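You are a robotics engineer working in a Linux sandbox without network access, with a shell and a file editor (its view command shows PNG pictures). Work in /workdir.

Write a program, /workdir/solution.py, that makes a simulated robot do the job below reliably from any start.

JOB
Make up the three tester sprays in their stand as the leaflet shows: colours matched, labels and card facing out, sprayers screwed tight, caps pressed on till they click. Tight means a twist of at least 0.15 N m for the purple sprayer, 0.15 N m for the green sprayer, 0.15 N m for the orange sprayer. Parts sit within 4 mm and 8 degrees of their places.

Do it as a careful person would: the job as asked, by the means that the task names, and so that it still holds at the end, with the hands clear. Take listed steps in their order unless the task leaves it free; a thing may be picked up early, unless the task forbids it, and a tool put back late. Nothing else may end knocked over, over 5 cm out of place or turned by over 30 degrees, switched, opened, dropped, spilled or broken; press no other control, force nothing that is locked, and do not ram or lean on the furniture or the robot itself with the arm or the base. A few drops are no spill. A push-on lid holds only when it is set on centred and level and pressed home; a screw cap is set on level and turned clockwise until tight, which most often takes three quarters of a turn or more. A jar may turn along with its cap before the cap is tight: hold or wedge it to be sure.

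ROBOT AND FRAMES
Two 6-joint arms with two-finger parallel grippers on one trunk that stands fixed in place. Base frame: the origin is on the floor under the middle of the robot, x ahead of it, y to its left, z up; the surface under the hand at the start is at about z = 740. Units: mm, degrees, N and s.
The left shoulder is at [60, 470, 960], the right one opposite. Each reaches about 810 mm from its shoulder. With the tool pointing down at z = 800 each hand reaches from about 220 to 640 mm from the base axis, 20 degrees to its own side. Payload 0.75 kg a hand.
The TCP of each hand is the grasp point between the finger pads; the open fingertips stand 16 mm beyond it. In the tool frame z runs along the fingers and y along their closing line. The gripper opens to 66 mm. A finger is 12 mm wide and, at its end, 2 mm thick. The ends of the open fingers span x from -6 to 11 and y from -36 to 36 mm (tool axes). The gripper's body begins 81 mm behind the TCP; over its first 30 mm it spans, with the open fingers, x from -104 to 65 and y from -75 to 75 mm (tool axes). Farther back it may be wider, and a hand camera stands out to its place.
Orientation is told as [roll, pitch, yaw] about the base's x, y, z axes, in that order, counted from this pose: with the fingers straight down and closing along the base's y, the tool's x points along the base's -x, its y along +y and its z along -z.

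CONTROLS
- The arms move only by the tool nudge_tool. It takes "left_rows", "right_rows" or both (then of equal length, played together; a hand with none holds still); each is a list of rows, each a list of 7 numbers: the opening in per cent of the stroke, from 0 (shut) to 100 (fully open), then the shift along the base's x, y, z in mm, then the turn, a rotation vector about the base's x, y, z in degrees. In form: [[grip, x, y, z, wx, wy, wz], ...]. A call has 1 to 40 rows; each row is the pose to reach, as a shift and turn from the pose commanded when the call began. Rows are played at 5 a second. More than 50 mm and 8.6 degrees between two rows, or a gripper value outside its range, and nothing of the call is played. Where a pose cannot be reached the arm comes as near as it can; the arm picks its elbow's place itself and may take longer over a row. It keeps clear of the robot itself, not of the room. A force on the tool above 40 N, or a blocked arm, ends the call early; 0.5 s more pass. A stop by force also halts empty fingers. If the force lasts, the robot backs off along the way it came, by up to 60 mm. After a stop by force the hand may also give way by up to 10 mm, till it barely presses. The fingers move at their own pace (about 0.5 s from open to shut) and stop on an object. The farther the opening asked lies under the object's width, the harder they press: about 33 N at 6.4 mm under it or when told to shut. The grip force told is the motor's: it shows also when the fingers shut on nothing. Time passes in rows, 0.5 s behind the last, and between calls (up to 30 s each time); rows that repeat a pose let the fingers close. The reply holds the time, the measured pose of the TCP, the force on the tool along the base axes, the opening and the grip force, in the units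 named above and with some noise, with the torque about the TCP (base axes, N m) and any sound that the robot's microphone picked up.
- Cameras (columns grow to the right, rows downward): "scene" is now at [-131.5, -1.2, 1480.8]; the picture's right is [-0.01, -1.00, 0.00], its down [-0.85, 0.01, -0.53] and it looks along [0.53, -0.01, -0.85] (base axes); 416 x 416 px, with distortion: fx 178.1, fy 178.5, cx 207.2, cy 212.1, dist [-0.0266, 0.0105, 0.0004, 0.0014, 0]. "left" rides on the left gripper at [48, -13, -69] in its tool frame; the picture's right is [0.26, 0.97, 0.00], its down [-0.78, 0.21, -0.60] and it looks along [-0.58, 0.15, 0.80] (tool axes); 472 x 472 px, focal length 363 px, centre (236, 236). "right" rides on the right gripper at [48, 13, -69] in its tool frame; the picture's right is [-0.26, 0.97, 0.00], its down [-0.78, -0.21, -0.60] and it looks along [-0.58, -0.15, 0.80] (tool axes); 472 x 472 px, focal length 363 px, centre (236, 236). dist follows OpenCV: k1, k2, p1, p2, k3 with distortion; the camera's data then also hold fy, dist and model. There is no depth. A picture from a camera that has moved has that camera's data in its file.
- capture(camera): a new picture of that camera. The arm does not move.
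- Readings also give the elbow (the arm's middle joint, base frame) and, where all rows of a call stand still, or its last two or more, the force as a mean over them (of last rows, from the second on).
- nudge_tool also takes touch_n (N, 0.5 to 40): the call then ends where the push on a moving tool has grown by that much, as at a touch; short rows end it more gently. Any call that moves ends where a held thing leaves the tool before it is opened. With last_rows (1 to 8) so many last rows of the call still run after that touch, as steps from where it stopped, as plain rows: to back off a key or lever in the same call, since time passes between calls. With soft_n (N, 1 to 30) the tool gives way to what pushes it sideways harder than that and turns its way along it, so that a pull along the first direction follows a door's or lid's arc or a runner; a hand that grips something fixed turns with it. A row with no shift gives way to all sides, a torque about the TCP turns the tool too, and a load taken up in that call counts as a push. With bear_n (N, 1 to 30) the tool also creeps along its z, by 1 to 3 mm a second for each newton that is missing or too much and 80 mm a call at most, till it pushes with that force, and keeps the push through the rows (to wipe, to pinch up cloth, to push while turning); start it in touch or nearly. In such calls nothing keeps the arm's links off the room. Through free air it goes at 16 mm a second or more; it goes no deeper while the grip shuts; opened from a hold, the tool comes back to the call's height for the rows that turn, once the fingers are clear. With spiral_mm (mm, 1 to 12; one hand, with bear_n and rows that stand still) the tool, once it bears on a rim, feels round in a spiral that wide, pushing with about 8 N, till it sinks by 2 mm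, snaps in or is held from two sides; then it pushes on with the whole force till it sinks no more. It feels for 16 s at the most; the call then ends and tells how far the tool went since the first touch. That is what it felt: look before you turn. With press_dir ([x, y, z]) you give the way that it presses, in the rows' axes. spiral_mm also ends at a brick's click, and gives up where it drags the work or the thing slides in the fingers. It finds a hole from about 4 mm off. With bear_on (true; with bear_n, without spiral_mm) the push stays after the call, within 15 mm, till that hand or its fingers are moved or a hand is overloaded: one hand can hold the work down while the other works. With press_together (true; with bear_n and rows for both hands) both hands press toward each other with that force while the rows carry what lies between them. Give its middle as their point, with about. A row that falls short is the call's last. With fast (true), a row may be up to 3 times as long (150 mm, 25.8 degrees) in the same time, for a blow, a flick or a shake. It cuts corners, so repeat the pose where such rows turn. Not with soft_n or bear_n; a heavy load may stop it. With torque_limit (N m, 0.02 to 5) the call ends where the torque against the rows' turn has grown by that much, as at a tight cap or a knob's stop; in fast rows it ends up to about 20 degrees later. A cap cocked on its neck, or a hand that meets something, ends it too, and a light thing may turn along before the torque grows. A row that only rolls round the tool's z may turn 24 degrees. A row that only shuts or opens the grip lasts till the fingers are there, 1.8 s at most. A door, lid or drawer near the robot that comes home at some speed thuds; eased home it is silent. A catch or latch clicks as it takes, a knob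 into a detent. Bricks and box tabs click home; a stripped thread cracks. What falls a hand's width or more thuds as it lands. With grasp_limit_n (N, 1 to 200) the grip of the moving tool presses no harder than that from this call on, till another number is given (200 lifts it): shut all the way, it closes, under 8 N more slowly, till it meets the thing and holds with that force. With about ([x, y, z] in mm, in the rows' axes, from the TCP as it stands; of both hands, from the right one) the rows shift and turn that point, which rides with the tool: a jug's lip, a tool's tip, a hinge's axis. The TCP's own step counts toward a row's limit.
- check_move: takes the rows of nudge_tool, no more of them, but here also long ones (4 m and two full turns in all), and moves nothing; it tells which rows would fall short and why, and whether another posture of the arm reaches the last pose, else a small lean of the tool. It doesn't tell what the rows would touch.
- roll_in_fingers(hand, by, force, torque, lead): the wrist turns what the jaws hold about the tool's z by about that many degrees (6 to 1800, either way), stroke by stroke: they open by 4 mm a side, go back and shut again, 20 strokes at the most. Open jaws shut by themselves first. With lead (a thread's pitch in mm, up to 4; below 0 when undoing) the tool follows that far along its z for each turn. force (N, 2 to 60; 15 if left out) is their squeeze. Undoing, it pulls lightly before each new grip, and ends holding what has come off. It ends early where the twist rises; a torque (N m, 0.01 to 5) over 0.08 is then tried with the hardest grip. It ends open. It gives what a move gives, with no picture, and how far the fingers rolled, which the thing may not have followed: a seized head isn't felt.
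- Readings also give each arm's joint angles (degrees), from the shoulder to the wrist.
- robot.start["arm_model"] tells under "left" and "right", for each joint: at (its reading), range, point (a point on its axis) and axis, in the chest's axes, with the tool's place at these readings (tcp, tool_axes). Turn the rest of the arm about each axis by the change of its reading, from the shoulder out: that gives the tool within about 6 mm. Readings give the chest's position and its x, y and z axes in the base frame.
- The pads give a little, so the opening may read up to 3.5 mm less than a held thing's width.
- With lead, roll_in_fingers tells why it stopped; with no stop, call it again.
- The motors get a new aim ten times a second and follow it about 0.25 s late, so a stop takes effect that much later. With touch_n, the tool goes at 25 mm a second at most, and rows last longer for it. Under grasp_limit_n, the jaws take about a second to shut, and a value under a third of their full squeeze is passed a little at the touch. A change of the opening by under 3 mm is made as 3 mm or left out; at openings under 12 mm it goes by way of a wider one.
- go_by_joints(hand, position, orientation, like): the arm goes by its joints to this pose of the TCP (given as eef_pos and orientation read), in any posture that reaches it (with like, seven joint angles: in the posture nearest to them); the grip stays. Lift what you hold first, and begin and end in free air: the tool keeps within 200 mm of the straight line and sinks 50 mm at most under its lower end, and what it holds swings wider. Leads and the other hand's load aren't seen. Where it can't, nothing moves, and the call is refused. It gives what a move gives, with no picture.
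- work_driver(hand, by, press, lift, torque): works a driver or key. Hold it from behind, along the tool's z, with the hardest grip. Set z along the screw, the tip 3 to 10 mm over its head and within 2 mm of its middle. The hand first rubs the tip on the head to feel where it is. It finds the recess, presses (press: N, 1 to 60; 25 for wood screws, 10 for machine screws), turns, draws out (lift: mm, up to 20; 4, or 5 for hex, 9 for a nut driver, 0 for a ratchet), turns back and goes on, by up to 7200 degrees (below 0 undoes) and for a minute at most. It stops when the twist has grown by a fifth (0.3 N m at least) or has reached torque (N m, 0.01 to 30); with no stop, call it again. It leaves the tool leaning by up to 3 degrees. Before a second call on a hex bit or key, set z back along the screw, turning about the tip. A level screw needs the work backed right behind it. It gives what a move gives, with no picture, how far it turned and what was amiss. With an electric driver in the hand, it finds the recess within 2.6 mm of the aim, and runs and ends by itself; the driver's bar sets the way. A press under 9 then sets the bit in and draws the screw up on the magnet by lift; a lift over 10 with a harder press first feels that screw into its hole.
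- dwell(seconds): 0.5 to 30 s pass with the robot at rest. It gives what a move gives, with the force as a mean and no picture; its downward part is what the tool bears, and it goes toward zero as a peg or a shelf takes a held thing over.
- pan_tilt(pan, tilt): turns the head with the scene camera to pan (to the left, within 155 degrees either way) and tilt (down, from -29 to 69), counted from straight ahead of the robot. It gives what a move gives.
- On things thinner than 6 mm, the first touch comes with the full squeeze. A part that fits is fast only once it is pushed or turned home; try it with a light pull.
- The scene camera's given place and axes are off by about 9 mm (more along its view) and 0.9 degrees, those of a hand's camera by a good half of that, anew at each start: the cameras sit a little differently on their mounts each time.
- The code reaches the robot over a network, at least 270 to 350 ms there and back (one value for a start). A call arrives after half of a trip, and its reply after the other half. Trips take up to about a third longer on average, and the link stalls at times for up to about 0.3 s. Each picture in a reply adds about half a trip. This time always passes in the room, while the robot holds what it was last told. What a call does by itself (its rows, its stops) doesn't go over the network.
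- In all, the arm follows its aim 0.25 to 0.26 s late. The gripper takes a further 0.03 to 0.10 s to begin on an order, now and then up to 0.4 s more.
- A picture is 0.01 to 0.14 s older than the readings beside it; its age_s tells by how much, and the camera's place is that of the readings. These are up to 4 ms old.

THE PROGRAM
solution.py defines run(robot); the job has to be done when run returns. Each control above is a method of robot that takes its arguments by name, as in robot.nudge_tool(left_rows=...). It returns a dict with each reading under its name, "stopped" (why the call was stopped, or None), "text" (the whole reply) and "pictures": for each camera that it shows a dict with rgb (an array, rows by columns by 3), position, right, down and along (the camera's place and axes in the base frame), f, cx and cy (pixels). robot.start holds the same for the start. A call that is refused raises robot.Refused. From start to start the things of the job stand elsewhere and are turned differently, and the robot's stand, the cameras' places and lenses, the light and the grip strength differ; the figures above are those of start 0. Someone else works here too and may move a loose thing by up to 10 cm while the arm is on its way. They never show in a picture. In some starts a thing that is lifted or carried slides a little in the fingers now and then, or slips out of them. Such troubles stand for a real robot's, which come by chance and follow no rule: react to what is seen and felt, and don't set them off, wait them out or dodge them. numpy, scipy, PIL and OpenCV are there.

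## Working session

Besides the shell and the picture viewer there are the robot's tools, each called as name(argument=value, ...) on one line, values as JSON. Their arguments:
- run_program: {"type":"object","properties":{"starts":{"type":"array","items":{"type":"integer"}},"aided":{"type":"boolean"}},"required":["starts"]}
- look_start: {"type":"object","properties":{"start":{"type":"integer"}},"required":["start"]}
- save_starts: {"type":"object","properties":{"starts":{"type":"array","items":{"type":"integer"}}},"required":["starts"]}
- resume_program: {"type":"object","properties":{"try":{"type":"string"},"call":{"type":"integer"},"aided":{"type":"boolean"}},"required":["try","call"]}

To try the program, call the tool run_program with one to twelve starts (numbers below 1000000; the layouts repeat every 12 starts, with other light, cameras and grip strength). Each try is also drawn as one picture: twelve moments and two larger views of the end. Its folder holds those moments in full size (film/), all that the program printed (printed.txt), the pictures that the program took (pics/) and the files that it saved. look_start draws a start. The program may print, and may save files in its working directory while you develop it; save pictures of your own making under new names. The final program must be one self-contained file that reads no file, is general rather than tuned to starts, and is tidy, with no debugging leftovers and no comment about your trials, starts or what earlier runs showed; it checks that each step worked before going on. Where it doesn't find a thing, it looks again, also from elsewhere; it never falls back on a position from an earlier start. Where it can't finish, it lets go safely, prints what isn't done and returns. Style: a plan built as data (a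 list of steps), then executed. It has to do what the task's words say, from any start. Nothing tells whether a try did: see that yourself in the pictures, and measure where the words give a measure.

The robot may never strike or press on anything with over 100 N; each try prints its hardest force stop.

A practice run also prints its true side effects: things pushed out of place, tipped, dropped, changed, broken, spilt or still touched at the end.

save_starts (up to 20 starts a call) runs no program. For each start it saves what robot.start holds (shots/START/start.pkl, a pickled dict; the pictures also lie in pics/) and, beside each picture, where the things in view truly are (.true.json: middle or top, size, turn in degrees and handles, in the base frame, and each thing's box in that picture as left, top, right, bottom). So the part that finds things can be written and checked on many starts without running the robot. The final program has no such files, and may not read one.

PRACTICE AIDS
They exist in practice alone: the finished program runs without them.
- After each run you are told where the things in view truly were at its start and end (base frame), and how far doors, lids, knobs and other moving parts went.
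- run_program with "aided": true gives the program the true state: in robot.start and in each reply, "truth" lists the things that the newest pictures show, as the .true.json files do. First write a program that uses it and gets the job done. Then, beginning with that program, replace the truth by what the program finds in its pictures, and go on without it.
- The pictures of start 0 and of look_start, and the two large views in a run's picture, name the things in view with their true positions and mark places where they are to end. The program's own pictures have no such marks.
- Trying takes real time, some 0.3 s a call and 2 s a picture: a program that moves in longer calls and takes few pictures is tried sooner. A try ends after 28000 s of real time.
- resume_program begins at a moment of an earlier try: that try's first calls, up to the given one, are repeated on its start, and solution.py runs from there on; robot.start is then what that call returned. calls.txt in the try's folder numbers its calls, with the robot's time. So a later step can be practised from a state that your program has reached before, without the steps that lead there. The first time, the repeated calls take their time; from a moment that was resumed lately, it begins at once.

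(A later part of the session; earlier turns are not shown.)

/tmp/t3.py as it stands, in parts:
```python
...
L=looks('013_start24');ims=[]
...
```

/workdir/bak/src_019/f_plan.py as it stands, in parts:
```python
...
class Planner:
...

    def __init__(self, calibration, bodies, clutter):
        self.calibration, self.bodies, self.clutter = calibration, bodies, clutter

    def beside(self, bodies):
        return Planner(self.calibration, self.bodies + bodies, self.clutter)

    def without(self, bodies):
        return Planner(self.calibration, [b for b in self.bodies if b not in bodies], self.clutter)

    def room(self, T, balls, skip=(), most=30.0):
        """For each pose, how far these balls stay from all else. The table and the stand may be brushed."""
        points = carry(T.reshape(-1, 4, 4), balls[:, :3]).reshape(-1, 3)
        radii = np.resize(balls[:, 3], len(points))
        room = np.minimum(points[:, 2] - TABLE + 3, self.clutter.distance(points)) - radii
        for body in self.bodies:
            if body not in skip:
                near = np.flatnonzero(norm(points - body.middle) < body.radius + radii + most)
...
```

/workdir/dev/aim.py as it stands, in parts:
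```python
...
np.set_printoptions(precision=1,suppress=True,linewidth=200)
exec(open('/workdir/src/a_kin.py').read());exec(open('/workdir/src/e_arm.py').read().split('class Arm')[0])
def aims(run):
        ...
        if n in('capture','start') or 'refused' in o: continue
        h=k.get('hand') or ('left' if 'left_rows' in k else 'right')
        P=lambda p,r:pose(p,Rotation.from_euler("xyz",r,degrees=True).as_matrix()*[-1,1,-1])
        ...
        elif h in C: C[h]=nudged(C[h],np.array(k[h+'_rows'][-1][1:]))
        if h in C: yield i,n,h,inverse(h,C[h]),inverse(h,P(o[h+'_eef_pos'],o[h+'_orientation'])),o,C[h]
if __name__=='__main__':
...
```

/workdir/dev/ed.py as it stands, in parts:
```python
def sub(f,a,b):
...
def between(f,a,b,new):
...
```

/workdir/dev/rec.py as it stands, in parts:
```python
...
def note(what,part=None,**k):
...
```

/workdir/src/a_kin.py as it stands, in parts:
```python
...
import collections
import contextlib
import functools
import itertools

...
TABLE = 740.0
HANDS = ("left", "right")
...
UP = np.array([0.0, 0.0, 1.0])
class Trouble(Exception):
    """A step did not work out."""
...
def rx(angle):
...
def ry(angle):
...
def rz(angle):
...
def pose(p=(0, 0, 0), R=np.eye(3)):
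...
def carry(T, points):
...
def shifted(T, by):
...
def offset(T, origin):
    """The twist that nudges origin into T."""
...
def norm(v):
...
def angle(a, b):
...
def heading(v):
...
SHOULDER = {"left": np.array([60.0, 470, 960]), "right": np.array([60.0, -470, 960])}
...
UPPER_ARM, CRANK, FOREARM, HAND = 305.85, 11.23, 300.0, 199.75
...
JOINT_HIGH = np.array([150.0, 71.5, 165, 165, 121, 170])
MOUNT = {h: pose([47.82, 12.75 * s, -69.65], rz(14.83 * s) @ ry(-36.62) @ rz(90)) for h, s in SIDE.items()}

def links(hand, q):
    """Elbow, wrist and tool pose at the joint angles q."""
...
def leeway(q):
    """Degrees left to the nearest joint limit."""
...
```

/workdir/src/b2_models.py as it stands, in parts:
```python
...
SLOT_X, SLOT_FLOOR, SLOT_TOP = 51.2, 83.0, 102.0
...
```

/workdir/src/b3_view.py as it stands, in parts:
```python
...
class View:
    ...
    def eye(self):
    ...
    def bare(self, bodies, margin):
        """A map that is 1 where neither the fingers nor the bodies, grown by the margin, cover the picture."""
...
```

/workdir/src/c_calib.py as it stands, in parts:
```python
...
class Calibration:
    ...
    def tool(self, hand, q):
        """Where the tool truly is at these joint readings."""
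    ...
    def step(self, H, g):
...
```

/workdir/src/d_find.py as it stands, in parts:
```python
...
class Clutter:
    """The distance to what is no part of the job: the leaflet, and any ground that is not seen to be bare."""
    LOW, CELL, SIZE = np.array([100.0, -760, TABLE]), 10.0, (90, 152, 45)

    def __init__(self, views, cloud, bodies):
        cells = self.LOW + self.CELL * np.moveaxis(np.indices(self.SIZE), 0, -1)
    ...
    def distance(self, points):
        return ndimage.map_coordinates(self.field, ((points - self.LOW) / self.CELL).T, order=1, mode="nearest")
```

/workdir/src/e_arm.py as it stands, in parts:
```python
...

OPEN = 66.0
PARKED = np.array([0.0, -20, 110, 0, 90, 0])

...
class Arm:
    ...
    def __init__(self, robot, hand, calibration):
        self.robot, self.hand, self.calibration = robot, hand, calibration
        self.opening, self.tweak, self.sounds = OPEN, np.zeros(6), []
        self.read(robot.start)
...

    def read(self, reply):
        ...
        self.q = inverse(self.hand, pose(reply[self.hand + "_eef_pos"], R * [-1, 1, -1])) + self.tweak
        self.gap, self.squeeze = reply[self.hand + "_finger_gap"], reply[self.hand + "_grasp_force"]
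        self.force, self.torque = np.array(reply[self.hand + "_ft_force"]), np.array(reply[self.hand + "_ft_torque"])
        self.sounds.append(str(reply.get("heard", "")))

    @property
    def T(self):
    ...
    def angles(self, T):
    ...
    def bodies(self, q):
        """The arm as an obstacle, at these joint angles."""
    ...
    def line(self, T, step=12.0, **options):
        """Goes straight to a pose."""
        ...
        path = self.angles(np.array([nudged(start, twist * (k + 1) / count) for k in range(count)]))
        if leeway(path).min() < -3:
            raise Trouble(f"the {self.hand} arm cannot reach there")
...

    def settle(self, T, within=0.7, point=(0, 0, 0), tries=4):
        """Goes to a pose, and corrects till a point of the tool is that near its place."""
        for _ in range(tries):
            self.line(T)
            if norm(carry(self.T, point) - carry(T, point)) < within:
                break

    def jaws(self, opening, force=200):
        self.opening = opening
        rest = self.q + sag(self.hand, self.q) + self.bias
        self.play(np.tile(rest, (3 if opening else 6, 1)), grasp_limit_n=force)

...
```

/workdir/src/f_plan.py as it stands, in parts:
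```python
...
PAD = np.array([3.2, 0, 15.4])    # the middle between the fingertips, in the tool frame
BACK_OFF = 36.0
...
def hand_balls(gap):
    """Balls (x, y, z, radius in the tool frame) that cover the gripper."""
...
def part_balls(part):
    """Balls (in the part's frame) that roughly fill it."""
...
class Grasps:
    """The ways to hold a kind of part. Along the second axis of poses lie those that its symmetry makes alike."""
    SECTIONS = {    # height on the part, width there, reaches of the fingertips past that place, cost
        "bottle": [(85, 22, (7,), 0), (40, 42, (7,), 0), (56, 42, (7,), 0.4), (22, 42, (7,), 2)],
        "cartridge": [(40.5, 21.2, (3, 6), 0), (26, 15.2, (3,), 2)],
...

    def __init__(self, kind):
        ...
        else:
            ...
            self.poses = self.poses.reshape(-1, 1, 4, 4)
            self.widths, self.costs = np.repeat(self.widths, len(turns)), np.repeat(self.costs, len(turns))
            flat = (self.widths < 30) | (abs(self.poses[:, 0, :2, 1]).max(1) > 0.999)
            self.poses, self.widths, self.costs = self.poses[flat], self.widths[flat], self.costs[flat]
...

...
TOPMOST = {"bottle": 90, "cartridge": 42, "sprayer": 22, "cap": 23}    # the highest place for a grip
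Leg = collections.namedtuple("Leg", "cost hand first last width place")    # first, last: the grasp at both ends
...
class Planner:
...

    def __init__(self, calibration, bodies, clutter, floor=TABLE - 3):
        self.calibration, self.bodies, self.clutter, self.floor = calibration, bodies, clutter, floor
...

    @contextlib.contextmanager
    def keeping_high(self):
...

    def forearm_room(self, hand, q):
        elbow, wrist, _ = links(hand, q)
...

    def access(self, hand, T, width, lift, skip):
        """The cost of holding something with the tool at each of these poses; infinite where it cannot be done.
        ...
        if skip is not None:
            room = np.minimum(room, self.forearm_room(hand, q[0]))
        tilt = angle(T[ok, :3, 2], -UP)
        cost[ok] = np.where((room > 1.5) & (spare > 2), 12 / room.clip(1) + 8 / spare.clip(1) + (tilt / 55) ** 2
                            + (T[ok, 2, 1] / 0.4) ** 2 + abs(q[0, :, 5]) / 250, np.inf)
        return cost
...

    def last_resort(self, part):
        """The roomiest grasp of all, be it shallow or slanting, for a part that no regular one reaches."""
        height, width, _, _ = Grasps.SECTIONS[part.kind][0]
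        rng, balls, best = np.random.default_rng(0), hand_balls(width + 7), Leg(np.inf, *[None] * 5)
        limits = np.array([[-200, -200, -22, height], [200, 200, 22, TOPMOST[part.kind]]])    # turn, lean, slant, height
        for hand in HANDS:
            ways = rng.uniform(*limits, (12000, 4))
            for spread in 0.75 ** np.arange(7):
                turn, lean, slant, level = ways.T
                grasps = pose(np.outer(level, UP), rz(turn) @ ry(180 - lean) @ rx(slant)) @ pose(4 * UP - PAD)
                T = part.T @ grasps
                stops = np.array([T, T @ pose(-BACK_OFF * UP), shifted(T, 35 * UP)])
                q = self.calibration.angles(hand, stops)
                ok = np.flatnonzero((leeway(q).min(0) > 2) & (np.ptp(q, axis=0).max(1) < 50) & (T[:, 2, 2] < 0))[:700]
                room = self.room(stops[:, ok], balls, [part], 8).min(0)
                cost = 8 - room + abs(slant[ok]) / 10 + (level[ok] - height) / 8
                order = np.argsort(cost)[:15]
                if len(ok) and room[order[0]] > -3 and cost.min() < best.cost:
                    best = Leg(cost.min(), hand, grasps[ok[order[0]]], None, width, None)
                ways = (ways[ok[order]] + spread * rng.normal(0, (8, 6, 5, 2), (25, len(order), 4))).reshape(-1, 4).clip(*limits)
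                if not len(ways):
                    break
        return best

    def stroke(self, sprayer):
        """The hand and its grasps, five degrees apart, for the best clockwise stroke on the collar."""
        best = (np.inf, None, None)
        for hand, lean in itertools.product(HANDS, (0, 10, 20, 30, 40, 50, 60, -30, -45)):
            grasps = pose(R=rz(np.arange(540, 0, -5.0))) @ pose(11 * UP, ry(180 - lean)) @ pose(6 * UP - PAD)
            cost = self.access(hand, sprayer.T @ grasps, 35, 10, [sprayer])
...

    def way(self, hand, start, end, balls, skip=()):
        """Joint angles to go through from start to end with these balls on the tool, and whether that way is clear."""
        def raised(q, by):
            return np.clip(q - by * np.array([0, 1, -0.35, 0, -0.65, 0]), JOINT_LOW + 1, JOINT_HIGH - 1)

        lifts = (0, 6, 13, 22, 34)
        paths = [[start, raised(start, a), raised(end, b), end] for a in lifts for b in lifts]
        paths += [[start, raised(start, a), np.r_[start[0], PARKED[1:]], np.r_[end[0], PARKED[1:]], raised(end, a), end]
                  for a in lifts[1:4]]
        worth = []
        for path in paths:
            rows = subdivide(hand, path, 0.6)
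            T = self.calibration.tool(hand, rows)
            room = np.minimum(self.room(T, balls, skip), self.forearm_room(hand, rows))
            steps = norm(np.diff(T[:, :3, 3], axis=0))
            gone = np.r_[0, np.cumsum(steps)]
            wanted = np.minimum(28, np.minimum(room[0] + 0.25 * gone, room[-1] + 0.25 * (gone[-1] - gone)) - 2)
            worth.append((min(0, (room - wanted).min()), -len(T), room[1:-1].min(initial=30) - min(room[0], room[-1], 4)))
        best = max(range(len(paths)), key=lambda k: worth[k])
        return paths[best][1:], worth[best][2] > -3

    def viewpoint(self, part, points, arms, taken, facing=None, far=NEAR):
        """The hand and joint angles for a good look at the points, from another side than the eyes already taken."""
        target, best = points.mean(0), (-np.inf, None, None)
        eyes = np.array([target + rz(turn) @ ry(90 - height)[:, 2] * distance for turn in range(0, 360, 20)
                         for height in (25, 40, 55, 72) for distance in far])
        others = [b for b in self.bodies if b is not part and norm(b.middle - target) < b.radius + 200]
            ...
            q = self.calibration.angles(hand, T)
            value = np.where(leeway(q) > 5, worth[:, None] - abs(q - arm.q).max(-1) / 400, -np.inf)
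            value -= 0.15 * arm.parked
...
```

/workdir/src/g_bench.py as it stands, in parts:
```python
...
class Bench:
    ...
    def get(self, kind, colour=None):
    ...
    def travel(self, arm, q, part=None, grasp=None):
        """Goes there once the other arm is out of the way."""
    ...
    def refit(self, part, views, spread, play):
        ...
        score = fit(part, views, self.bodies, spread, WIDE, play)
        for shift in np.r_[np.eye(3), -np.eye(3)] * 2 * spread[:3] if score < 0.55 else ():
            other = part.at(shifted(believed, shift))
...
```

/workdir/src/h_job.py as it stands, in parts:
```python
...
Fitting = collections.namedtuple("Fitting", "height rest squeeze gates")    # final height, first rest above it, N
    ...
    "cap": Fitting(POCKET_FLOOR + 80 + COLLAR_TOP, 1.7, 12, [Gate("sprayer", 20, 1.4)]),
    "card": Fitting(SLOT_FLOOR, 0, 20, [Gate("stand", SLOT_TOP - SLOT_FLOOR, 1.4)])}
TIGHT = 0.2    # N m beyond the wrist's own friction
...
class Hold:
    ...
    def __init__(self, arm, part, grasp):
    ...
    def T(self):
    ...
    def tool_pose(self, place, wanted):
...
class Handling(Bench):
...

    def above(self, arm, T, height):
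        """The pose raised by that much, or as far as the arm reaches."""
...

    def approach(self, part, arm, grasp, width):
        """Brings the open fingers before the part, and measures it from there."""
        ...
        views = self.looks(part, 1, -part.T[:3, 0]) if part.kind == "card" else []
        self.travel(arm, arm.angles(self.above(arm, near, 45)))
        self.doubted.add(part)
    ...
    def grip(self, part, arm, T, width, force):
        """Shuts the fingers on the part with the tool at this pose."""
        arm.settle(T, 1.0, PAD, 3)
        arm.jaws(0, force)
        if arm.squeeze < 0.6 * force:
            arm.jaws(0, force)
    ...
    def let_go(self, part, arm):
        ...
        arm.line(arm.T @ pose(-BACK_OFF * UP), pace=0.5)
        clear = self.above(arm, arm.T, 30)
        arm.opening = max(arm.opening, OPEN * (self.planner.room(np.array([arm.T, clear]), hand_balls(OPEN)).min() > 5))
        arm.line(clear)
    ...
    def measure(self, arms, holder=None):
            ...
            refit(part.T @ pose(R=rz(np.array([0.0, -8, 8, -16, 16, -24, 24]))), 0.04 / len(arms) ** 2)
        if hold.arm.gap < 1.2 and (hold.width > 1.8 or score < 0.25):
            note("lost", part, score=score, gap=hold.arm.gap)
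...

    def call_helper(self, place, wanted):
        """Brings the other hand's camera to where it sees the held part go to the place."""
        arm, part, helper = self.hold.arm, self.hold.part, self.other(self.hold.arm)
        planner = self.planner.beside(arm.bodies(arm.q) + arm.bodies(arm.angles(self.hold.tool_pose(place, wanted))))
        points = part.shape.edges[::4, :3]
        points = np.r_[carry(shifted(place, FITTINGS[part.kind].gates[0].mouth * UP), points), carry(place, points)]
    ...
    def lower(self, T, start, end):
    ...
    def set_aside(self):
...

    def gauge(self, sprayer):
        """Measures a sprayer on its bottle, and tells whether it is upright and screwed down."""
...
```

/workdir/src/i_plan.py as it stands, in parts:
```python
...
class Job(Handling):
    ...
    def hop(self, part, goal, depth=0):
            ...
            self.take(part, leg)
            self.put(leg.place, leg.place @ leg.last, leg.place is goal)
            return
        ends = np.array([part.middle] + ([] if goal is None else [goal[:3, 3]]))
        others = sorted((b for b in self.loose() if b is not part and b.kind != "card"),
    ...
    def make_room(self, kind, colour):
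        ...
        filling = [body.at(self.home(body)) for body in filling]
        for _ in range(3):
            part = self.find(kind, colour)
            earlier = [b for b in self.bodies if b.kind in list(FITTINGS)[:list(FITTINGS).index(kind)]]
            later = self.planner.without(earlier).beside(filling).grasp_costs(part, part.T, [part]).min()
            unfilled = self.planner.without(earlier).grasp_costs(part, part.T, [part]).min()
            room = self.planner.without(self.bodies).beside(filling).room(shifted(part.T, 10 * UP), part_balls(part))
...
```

```bash
cd /workdir; cat > t.py <<'EOF'
import pickle,glob,re
exec(open('src/a_kin.py').read())
np.set_printoptions(precision=0,suppress=True,linewidth=220)
for f in sorted(glob.glob('runs/025*/log.pkl')+glob.glob('runs/020*/log.pkl')+glob.glob('runs/019*/log.pkl')):
    D=pickle.load(open(f,'rb'));L=D['log'];K=D['looks']
    for i,(n,k,r,t) in enumerate(L):
        if 'left the tool' in (r.get('stopped') or ''):
            h='left' if 'left_rows' in k else 'right'
            g=[j for j in range(i) if L[j][1].get('grasp_limit_n',200)<200 and h+'_rows' in L[j][1]][-1]
            if L[g][1]['grasp_limit_n']==27: continue
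            def tt(j):
                d={}
                for x in range(max(j-12,0),j+1):
                    for t in L[x][2].get('truth') or []: d[t['name']]=t
                return d
            a,b=tt(g),tt(i+3);T=[l for l in K if l['call']<g and l['hand']==h][-1]['tool']
            o=[f"{n} c={(heading(T[:3,1])-a[n]['yaw'])%90:.0f} {a[n]['centre']} t{a[n]['tilt']:.0f} -> {b[n]['centre']} t{b[n]['tilt']:.0f}" for n in a if n in b and 'centre' in a[n] and np.linalg.norm(np.subtract(a[n]['centre'],b[n]['centre']))>10]
            print(f.split('/')[-2],i,'t',round(r['clock']),'since grip',i-g,round(r['clock']-L[g][2]['clock'],1),'gap',L[g][2][h+'_finger_gap'],'g',L[g][2][h+'_grasp_force'],r['stopped'][8:17],len(k[h+'_rows']),'lean %.0f'%angle(T[:3,2],-UP),np.round(r[h+'_eef_pos']),o)
EOF
python3 t.py
```

```text
019_start73 79 t 179 since grip 6 11.7 gap 2.5 g 20.4 in row 1  2 lean 25 [ 290. -191.  765.] ['orange sprayer c=50 [563.0, -76.0, 784.0] t130 -> [249.0, -107.0, 756.0] t90']
019_start73 140 t 300 since grip 1 2.2 gap 20.9 g 19.1 in row 5  5 lean 41 [451. 230. 882.] ['lime tester bottle c=74 [454.0, 222.0, 786.0] t0 -> [435.0, 309.0, 760.0] t90']
019_start74 164 t 335 since grip 3 6.6 gap 20.9 g 19.8 in row 12 25 lean 20 [382.  -8. 916.] ['lime tester bottle c=0 [306.0, -1.0, 786.0] t0 -> [405.0, 63.0, 760.0] t90', 'orange spray cap c=61 [372.0, 45.0, 752.0] t0 -> [293.0, 100.0, 752.0] t0']
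019_start76 776 t 1391 since grip 6 10.9 gap 29.2 g 22.6 in row 1  5 lean 21 [502. -49. 860.] []
019_start76 924 t 1692 since grip 6 13.0 gap 29.5 g 22.8 in row 5  5 lean 0 [ 505. -134.  854.] ['orange sprayer c=71 [502.0, -134.0, 821.0] t1 -> [487.0, -131.0, 823.0] t12']Traceback (most recent call last):
  File "/workdir/t.py", line 18, in <module>
    print(f.split('/')[-2],i,'t',round(r['clock']),'since grip',i-g,round(r['clock']-L[g][2]['clock'],1),'gap',L[g][2][h+'_finger_gap'],'g',L[g][2][h+'_grasp_force'],r['stopped'][8:17],len(k[h+'_rows']),'lean %.0f'%angle(T[:3,2],-UP),np.round(r[h+'_eef_pos']),o)
                                                                                                                                                                                             ~^^^^^^^^^^^
KeyError: 'right_rows'
```

```bash
cd /workdir; sed -i "s/if 'left the tool' in (r.get('stopped') or ''):/if n=='nudge_tool' and 'left the tool' in (r.get('stopped') or '') and 'start76' not in f:/" t.py; python3 t.py | tail -n +3
```

```text
019_start74 164 t 335 since grip 3 6.6 gap 20.9 g 19.8 in row 12 25 lean 20 [382.  -8. 916.] ['lime tester bottle c=0 [306.0, -1.0, 786.0] t0 -> [405.0, 63.0, 760.0] t90', 'orange spray cap c=61 [372.0, 45.0, 752.0] t0 -> [293.0, 100.0, 752.0] t0']
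019_start79 193 t 387 since grip 3 6.0 gap 20.9 g 19.6 in row 7  16 lean 20 [358.   4. 924.] ['sandal tester bottle c=18 [268.0, 53.0, 786.0] t1 -> [281.0, 102.0, 760.0] t90']
019_start81 178 t 359 since grip 1 2.7 gap 21.0 g 19.1 in row 5  5 lean 10 [339.  59. 888.] ['sandal tester bottle c=30 [347.0, 46.0, 786.0] t0 -> [411.0, -20.0, 760.0] t90']
019_start83 108 t 250 since grip 3 6.3 gap 21.4 g 18.4 in row 11 11 lean 0 [310. 146. 876.] ['lavender tester bottle c=30 [501.0, 168.0, 786.0] t0 -> [324.0, 149.0, 786.0] t0']
020_start88 512 t 907 since grip 163 217.8 gap 20.7 g 12.2 in row 11 13 lean 6 [262.  18. 853.] ['orange scent cartridge c=83 [572.0, -197.0, 749.0] t85 -> [269.0, 23.0, 749.0] t85']
020_start93 513 t 955 since grip 1 2.3 gap 29.9 g 17.8 in row 7  9 lean 23 [ 410. -129.  821.] ['green sprayer c=11 [408.0, -145.0, 756.0] t90 -> [383.0, -143.0, 767.0] t114']
025_start102 117 t 256 since grip 1 1.9 gap 21.8 g 24.8 in row 5  5 lean 47 [760. 290. 877.] ['lime tester bottle c=86 [762.0, 279.0, 786.0] t1 -> [765.0, 309.0, 760.0] t90']
025_start102 1230 t 2689 since grip 3 6.7 gap 0.8 g 4.9 in row 11 14 lean 50 [ 559. -105.  978.] ['tester card c=0 [450.0, -60.0, 773.0] t1 -> [496.0, -47.0, 744.0] t83']
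025_start104 949 t 1788 since grip 3 7.0 gap 29.4 g 18.0 in row 6  25 lean 20 [375. -54. 890.] ['orange sprayer c=89 [368.0, 16.0, 755.0] t90 -> [416.0, -36.0, 756.0] t90']
025_start97 142 t 278 since grip 1 2.1 gap 20.7 g 25.9 in row 5  5 lean 40 [451. 228. 883.] []
025_start97 247 t 483 since grip 3 7.1 gap 21.4 g 26.2 in row 12 16 lean 20 [384. -46. 964.] ['purple scent cartridge c=12 [389.0, 5.0, 762.0] t0 -> [339.0, 17.0, 749.0] t85', 'lime tester bottle c=7 [456.0, 229.0, 786.0] t1 -> [335.0, -32.0, 760.0] t90', 'orange sprayer c=64 [406.0, 62.0, 755.0] t90 -> [396.0, 71.0, 756.0] t90']
```

```bash
cd /workdir
cat > t.py <<'EOF'
exec(open('dev/ed.py').read())
sub(A,"import contextlib\n","import contextlib\nimport copy\n")
# wall
sub(D,'''    LOW, CELL, SIZE = np.array([100.0, -760, TABLE]), 10.0, (90, 152, 45)
''','''    LOW, CELL, SIZE = np.array([100.0, -760, TABLE]), 10.0, (90, 152, 45)
    SIDE_WALL = -650.0
''')
sub(D,'''"""The distance to what is no part of the job: the leaflet, and any ground that is not seen to be bare."""''','''"""The distance to what is no part of the job: the leaflet, the wall, and any ground that is not seen to be bare."""''')
sub(D,'''        return ndimage.map_coordinates(self.field, ((points - self.LOW) / self.CELL).T, order=1, mode="nearest")''',
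'''        apart = ndimage.map_coordinates(self.field, ((points - self.LOW) / self.CELL).T, order=1, mode="nearest")
        return np.minimum(apart, points[:, 1] - self.SIDE_WALL)''')
between(F,"    def __init__(self, calibration, bodies, clutter, floor=TABLE - 3):","    @contextlib.contextmanager",'''    def __init__(self, calibration, bodies, clutter):
        self.calibration, self.bodies, self.clutter = calibration, bodies, clutter
        self.floor, self.mishaps = TABLE - 3, []

    def among(self, bodies):
        planner = copy.copy(self)
        planner.bodies = bodies
        return planner

    def beside(self, bodies):
        return self.among(self.bodies + bodies)

    def without(self, bodies):
        return self.among([b for b in self.bodies if b not in bodies])

''')
between(F,"    def forearm_room(self, hand, q):","    def access(",'''    def arm_room(self, hand, q):
        """The same for the forearm and the upper arm's outer corner, at these joint angles."""
        elbow, wrist, _ = links(hand, q)
        corner = SHOULDER[hand] + (rz(q[..., 0]) @ ry(q[..., 1]))[..., 2] * FOREARM
        places = [wrist + share * (elbow - wrist) for share in (0.2, 0.45, 0.7, 1)] + [corner]
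        return self.room(pose(places), np.array([[0, 0, 0, 34.0]])).min(0)

    def awkwardness(self, T, q):
        """The cost of an elbow too straight to aim well, and of poses like those at which something went wrong."""
        cost = (np.maximum(42 - q[..., 2].min(0), 0) / 7) ** 2
        for mishap in self.mishaps if len(T) else ():
            miss = offset(T, mishap)
            cost += 6 * np.exp(-(norm(miss[:, :3]) / 90) ** 2 - (norm(miss[:, 3:]) / 30) ** 2)
        return cost

''')
s=open(F).read().replace('self.forearm_room','self.arm_room');open(F,'w').write(s)
sub(F,'''                            + (T[ok, 2, 1] / 0.4) ** 2 + abs(q[0, :, 5]) / 250, np.inf)''','''                            + (T[ok, 2, 1] / 0.4) ** 2 + abs(q[0, :, 5]) / 250 + self.awkwardness(T[ok], q), np.inf)''')
sub(F,'"bottle": [(85, 22, (7,), 0)','"bottle": [(86, 22, (7,), 0)')
sub(F,'''            self.widths, self.costs = np.repeat(self.widths, len(turns)), np.repeat(self.costs, len(turns))
''','''            self.widths, self.costs = np.repeat(self.widths, len(turns)), np.add.outer(self.costs, 1.5 * (turns % 45 > 0)).ravel()
''')
between(F,"    def last_resort(self, part):","    def stroke(",'''    def last_resort(self, part):
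        """The best grasp of all, be it shallow or slanting, for a part that no regular one reaches."""
        rng, best = np.random.default_rng(0), Leg(np.inf, *[None] * 5)
        for hand, (height, width, _, section_cost) in itertools.product(HANDS, Grasps.SECTIONS[part.kind]):
            top = min(height + 8, TOPMOST[part.kind])
            limits = np.array([[-200, -200, -22, height, 4], [200, 200, 22, top, 7]])
            balls, ways = hand_balls(width + 7), rng.uniform(*limits, (12000, 5))
            for spread in 0.75 ** np.arange(7):
                turn, lean, slant, level, reach = ways.T
                if part.kind == "bottle" and width > 30:
                    turn = turn + np.clip(90 * np.round(turn / 90) - turn, -45, 45) * 0.6
                grasps = pose(np.outer(level, UP), rz(turn) @ ry(180 - lean) @ rx(slant)) @ pose(np.outer(reach, UP) - PAD)
                T = part.T @ grasps
                stops = np.array([T, T @ pose(-BACK_OFF * UP), shifted(T, 25 * UP)])
                q = self.calibration.angles(hand, stops)
                ok = np.flatnonzero((leeway(q).min(0) > 2) & (np.ptp(q, axis=0).max(1) < 50) & (T[:, 2, 2] < 0))[:700]
                room = np.minimum(self.room(stops[:, ok], balls, [part], 5).min(0), self.arm_room(hand, q[0, ok]))
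                cost = (5 - room + abs(slant[ok]) / 10 + (level[ok] - height + 7 - reach[ok]) / 4 + section_cost / 2
                        + self.awkwardness(T[ok], q[:, ok]) / 3)
                order = np.argsort(cost)[:15]
                if len(ok) and room[order[0]] > -3 and cost.min() < best.cost:
                    best = Leg(cost.min(), hand, grasps[ok[order[0]]], None, width, None)
                steps = spread * rng.normal(0, (8, 6, 5, 2, 1), (25, len(order), 5))
                ways = (ways[ok[order]] + steps).reshape(-1, 5).clip(*limits)
                if not len(ways):
                    break
        return best

''')
sub(F,'''    def way(self, hand, start, end, balls, skip=()):
        """Joint angles to go through from start to end with these balls on the tool, and whether that way is clear."""
''','''    def way(self, hand, start, end, balls, skip=()):
        """Joint angles to go through from start to end with these balls on the tool, and whether that way is clear."""
        path, clear = self.arc(hand, start, end, balls, skip)
        if not clear:
            out, back = (self.escape(hand, q, balls, skip) for q in (start, end))
            middle, clear = self.arc(hand, out[-1], back[-1], balls, skip)
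            path = out[1:] + middle + back[-2::-1] if clear else path
        return path, clear

    def escape(self, hand, q, balls, skip):
        """Joint angles that lead from q out of a tight place, step by step."""
        rng, path = np.random.default_rng(0), [q]
        for _ in range(8):
            rows = path[-1] + np.multiply.outer(np.linspace(0, 1, 4), rng.normal(0, (1.5, 3, 4, 5, 5, 5), (200, 6)))
            T = self.calibration.tool(hand, rows)
            room = np.minimum(self.room(T, balls, skip), self.arm_room(hand, rows))
            allowed = (room.min(0) > min(room[0, 0], 4) - 1) & (leeway(rows[-1]) > min(leeway(q), 5))
            if room[0, 0] > 25 or not allowed.any():
                break
            worth = room[1:].mean(0) + room[-1] + 0.3 * T[-1, :, 2, 3]
            path.append(rows[-1, np.where(allowed, worth, -np.inf).argmax()])
        return path

    def arc(self, hand, start, end, balls, skip):
        """The roomiest of some ways that rise, swing over and sink, and whether it is clear."""
''')
sub(F,"value = np.where(leeway(q) > 5, worth[:, None]","value = np.where((leeway(q) > 5) & (q[..., 2] > BENT), worth[:, None]")
sub(A,"MOUNT = {","BENT = 30.0    # the least elbow angle at which the arm follows its aim well\nMOUNT = {")
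# arm
sub(E,'''self.opening, self.tweak, self.sounds = OPEN, np.zeros(6), []''','''self.opening, self.tweak, self.sounds, self.emptied = OPEN, np.zeros(6), [], False''')
sub(E,'''        self.sounds.append(str(reply.get("heard", "")))
''','''        self.sounds.append(str(reply.get("heard", "")))
        self.emptied |= "left the tool" in str(reply.get("stopped"))
''')
sub(E,"        if leeway(path).min() < -3:","        if leeway(path).min() < min(-3, leeway(self.q) - 1):")
sub(E,'''        """Goes to a pose, and corrects till a point of the tool is that near its place."""
        for _ in range(tries):
            self.line(T)
            if norm(carry(self.T, point) - carry(T, point)) < within:
                break
''','''        """Goes to a pose, and corrects till a point of the tool is that near its place. Returns how near it is."""
        for _ in range(tries):
            self.line(T)
            miss = norm(carry(self.T, point) - carry(T, point))
            if miss < within:
                break
        return miss
''')
sub(E,"        self.opening = opening\n","        self.opening, self.emptied = opening, False\n")
# bench
sub(G,"        for shift in np.r_[np.eye(3), -np.eye(3)] * 2 * spread[:3] if score < 0.55 else ():","        for shift in np.r_[np.eye(3), -np.eye(3), np.outer([-2, -3, -4.5], UP)] * 2 * spread[:3] if score < 0.55 else ():")
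# handling
sub(H,'"card": Fitting(SLOT_FLOOR, 0, 20,','"card": Fitting(SLOT_FLOOR, 0, FULL,')
sub(E,"OPEN = 66.0\n","OPEN, FULL = 66.0, 200    # the widest opening, and the grip limit that allows the full squeeze\n")
sub(E,"def jaws(self, opening, force=200):","def jaws(self, opening, force=FULL):")
between(H,"    def above(self, arm, T, height):","    def approach(",'''    def above(self, arm, T, height, elbow=0.0):
        """The pose raised by that much, or as far as the arm reaches with its elbow bent so far."""
        raised = shifted(T, np.outer(np.linspace(height, 0, 9), UP))
        q = arm.angles(raised[:-1])
        return raised[np.argmax(np.r_[(leeway(q) > 1) & (q[:, 2] > elbow), True])]

''')
sub(H,"self.travel(arm, arm.angles(self.above(arm, near, 45)))","self.travel(arm, arm.angles(self.above(arm, near, 45, BENT)))")
sub(H,"        clear = self.above(arm, arm.T, 30)\n","        clear = self.above(arm, arm.T, 30, BENT)\n")
sub(H,'''        arm.settle(T, 1.0, PAD, 3)
        arm.jaws(0, force)
        if arm.squeeze < 0.6 * force:''','''        if arm.settle(T, 1.0, PAD, 3) > 2.5 and arm.settle(T, 2.5, PAD, 3) > 4:
            raise Trouble(f"the fingers do not get to the {part}")
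        arm.jaws(0, force)
        if arm.squeeze < 0.6 * min(force, 25):''')
sub(H,"if hold.arm.gap < 1.2 and (hold.width > 1.8 or score < 0.25):","if hold.arm.gap < 1.2 and (hold.width > 1.8 or score < 0.25 or hold.arm.emptied):")
sub(H,'''        planner = self.planner.beside(arm.bodies(arm.q) + arm.bodies(arm.angles(self.hold.tool_pose(place, wanted))))
''','''        T = self.hold.tool_pose(place, wanted)
        postures = [arm.q, arm.angles(T), arm.angles(shifted(T @ pose(-BACK_OFF * UP), 20 * UP))]
        planner = self.planner.beside([body for q in postures for body in arm.bodies(q)])
''')
sub(H,'''    def call_helper(self, place, wanted):''','''    def can_put(self, place, wanted):
        """Whether the part, as it has come to sit in the fingers, can be brought to the place."""
        hold, T = self.hold, self.hold.tool_pose(place, wanted)
        stops = shifted(T, np.outer([0, 25], UP))
        return leeway(hold.arm.angles(stops)).min() > 0 and self.planner.room(T, hand_balls(hold.width), [hold.part]) > -1.5

    def call_helper(self, place, wanted):''')
sub(H,'''    def gauge(self, sprayer):''','''    def set_down(self):
        """Lowers the held part onto whatever is below it."""
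        balls = part_balls(self.hold.part)
        height = (carry(self.hold.T, balls[:, :3])[:, 2] - balls[:, 3]).min() - TABLE
        self.lower(shifted(self.hold.arm.T, -height * UP), height, -2)
        self.hold.part.T = self.hold.T

    def gauge(self, sprayer):''')
sub(I,'''            self.put(leg.place, leg.place @ leg.last, leg.place is goal)
            return
''','''            if self.can_put(leg.place, leg.place @ leg.last):
                self.put(leg.place, leg.place @ leg.last, leg.place is goal)
            else:
                note("regrasp", part)
                self.set_aside()
            return
''')
sub(I,'''        for _ in range(3):
            with contextlib.suppress(*self.troubles):
                if self.hold is not None:
                    self.set_aside()
''','''        for way in (self.set_aside, self.set_aside, self.set_aside, self.set_down):
            if self.planner is not None:
                self.planner.mishaps += [arm.T for arm in self.arms.values() if way == self.set_aside and not arm.parked]
            with contextlib.suppress(*self.troubles):
                if self.hold is not None:
                    way()
''')
EOF
python3 t.py; cat dev/ed.py
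```

```text
def sub(f,a,b):
    f='/workdir/'+f;s=open(f).read();assert s.count(a)>=1,(f,a);open(f,'w').write(s.replace(a,b,1))
def between(f,a,b,new):
    f='/workdir/'+f;s=open(f).read();i=s.index(a);j=s.index(b,i) if b else len(s);open(f,'w').write(s[:i]+new+s[j:])
A,B1,B2,B3,C,D,E,F,G,H,I=['src/'+n+'.py' for n in 'a_kin b1_shape b2_models b3_view c_calib d_find e_arm f_plan g_bench h_job i_plan'.split()]
```

```bash
cd /workdir && wc -l src/* && cat mk.sh
```

```text
   170 src/a_kin.py
   103 src/b1_shape.py
   125 src/b2_models.py
   237 src/b3_view.py
   192 src/c_calib.py
   340 src/d_find.py
   154 src/e_arm.py
   365 src/f_plan.py
   187 src/g_bench.py
   370 src/h_job.py
   183 src/i_plan.py
  2426 total
#!/bin/bash
# mk.sh EXPERIMENT [RUN CALL]: builds solution.py; with RUN CALL embeds that snapshot as BLOB; env FIRST/LAST slice PLAN
cd /workdir; cat src/*.py dev/rec.py > solution.py
echo "FIRST=${FIRST:-0};LAST=${LAST:-99};CAP=${CAP:-1600}" >> solution.py
if [ -n "$2" ]; then python3 - "$2" "$3" >> solution.py <<'P'
import pickle,sys,zlib,base64
D=pickle.load(open(f'runs/{sys.argv[1]}/log.pkl','rb'));tag,S=[(k,s) for k,s in D['snaps'].items() if s['call']==int(sys.argv[2])][0];print(tag,file=sys.stderr)
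print('BLOB=%r'%base64.b64encode(zlib.compress(pickle.dumps((S,D['field']<0)))).decode())
P
else echo 'BLOB=None' >> solution.py; fi
cat dev/$1.py >> solution.py; python3 -c "import ast;ast.parse(open('solution.py').read())"
```

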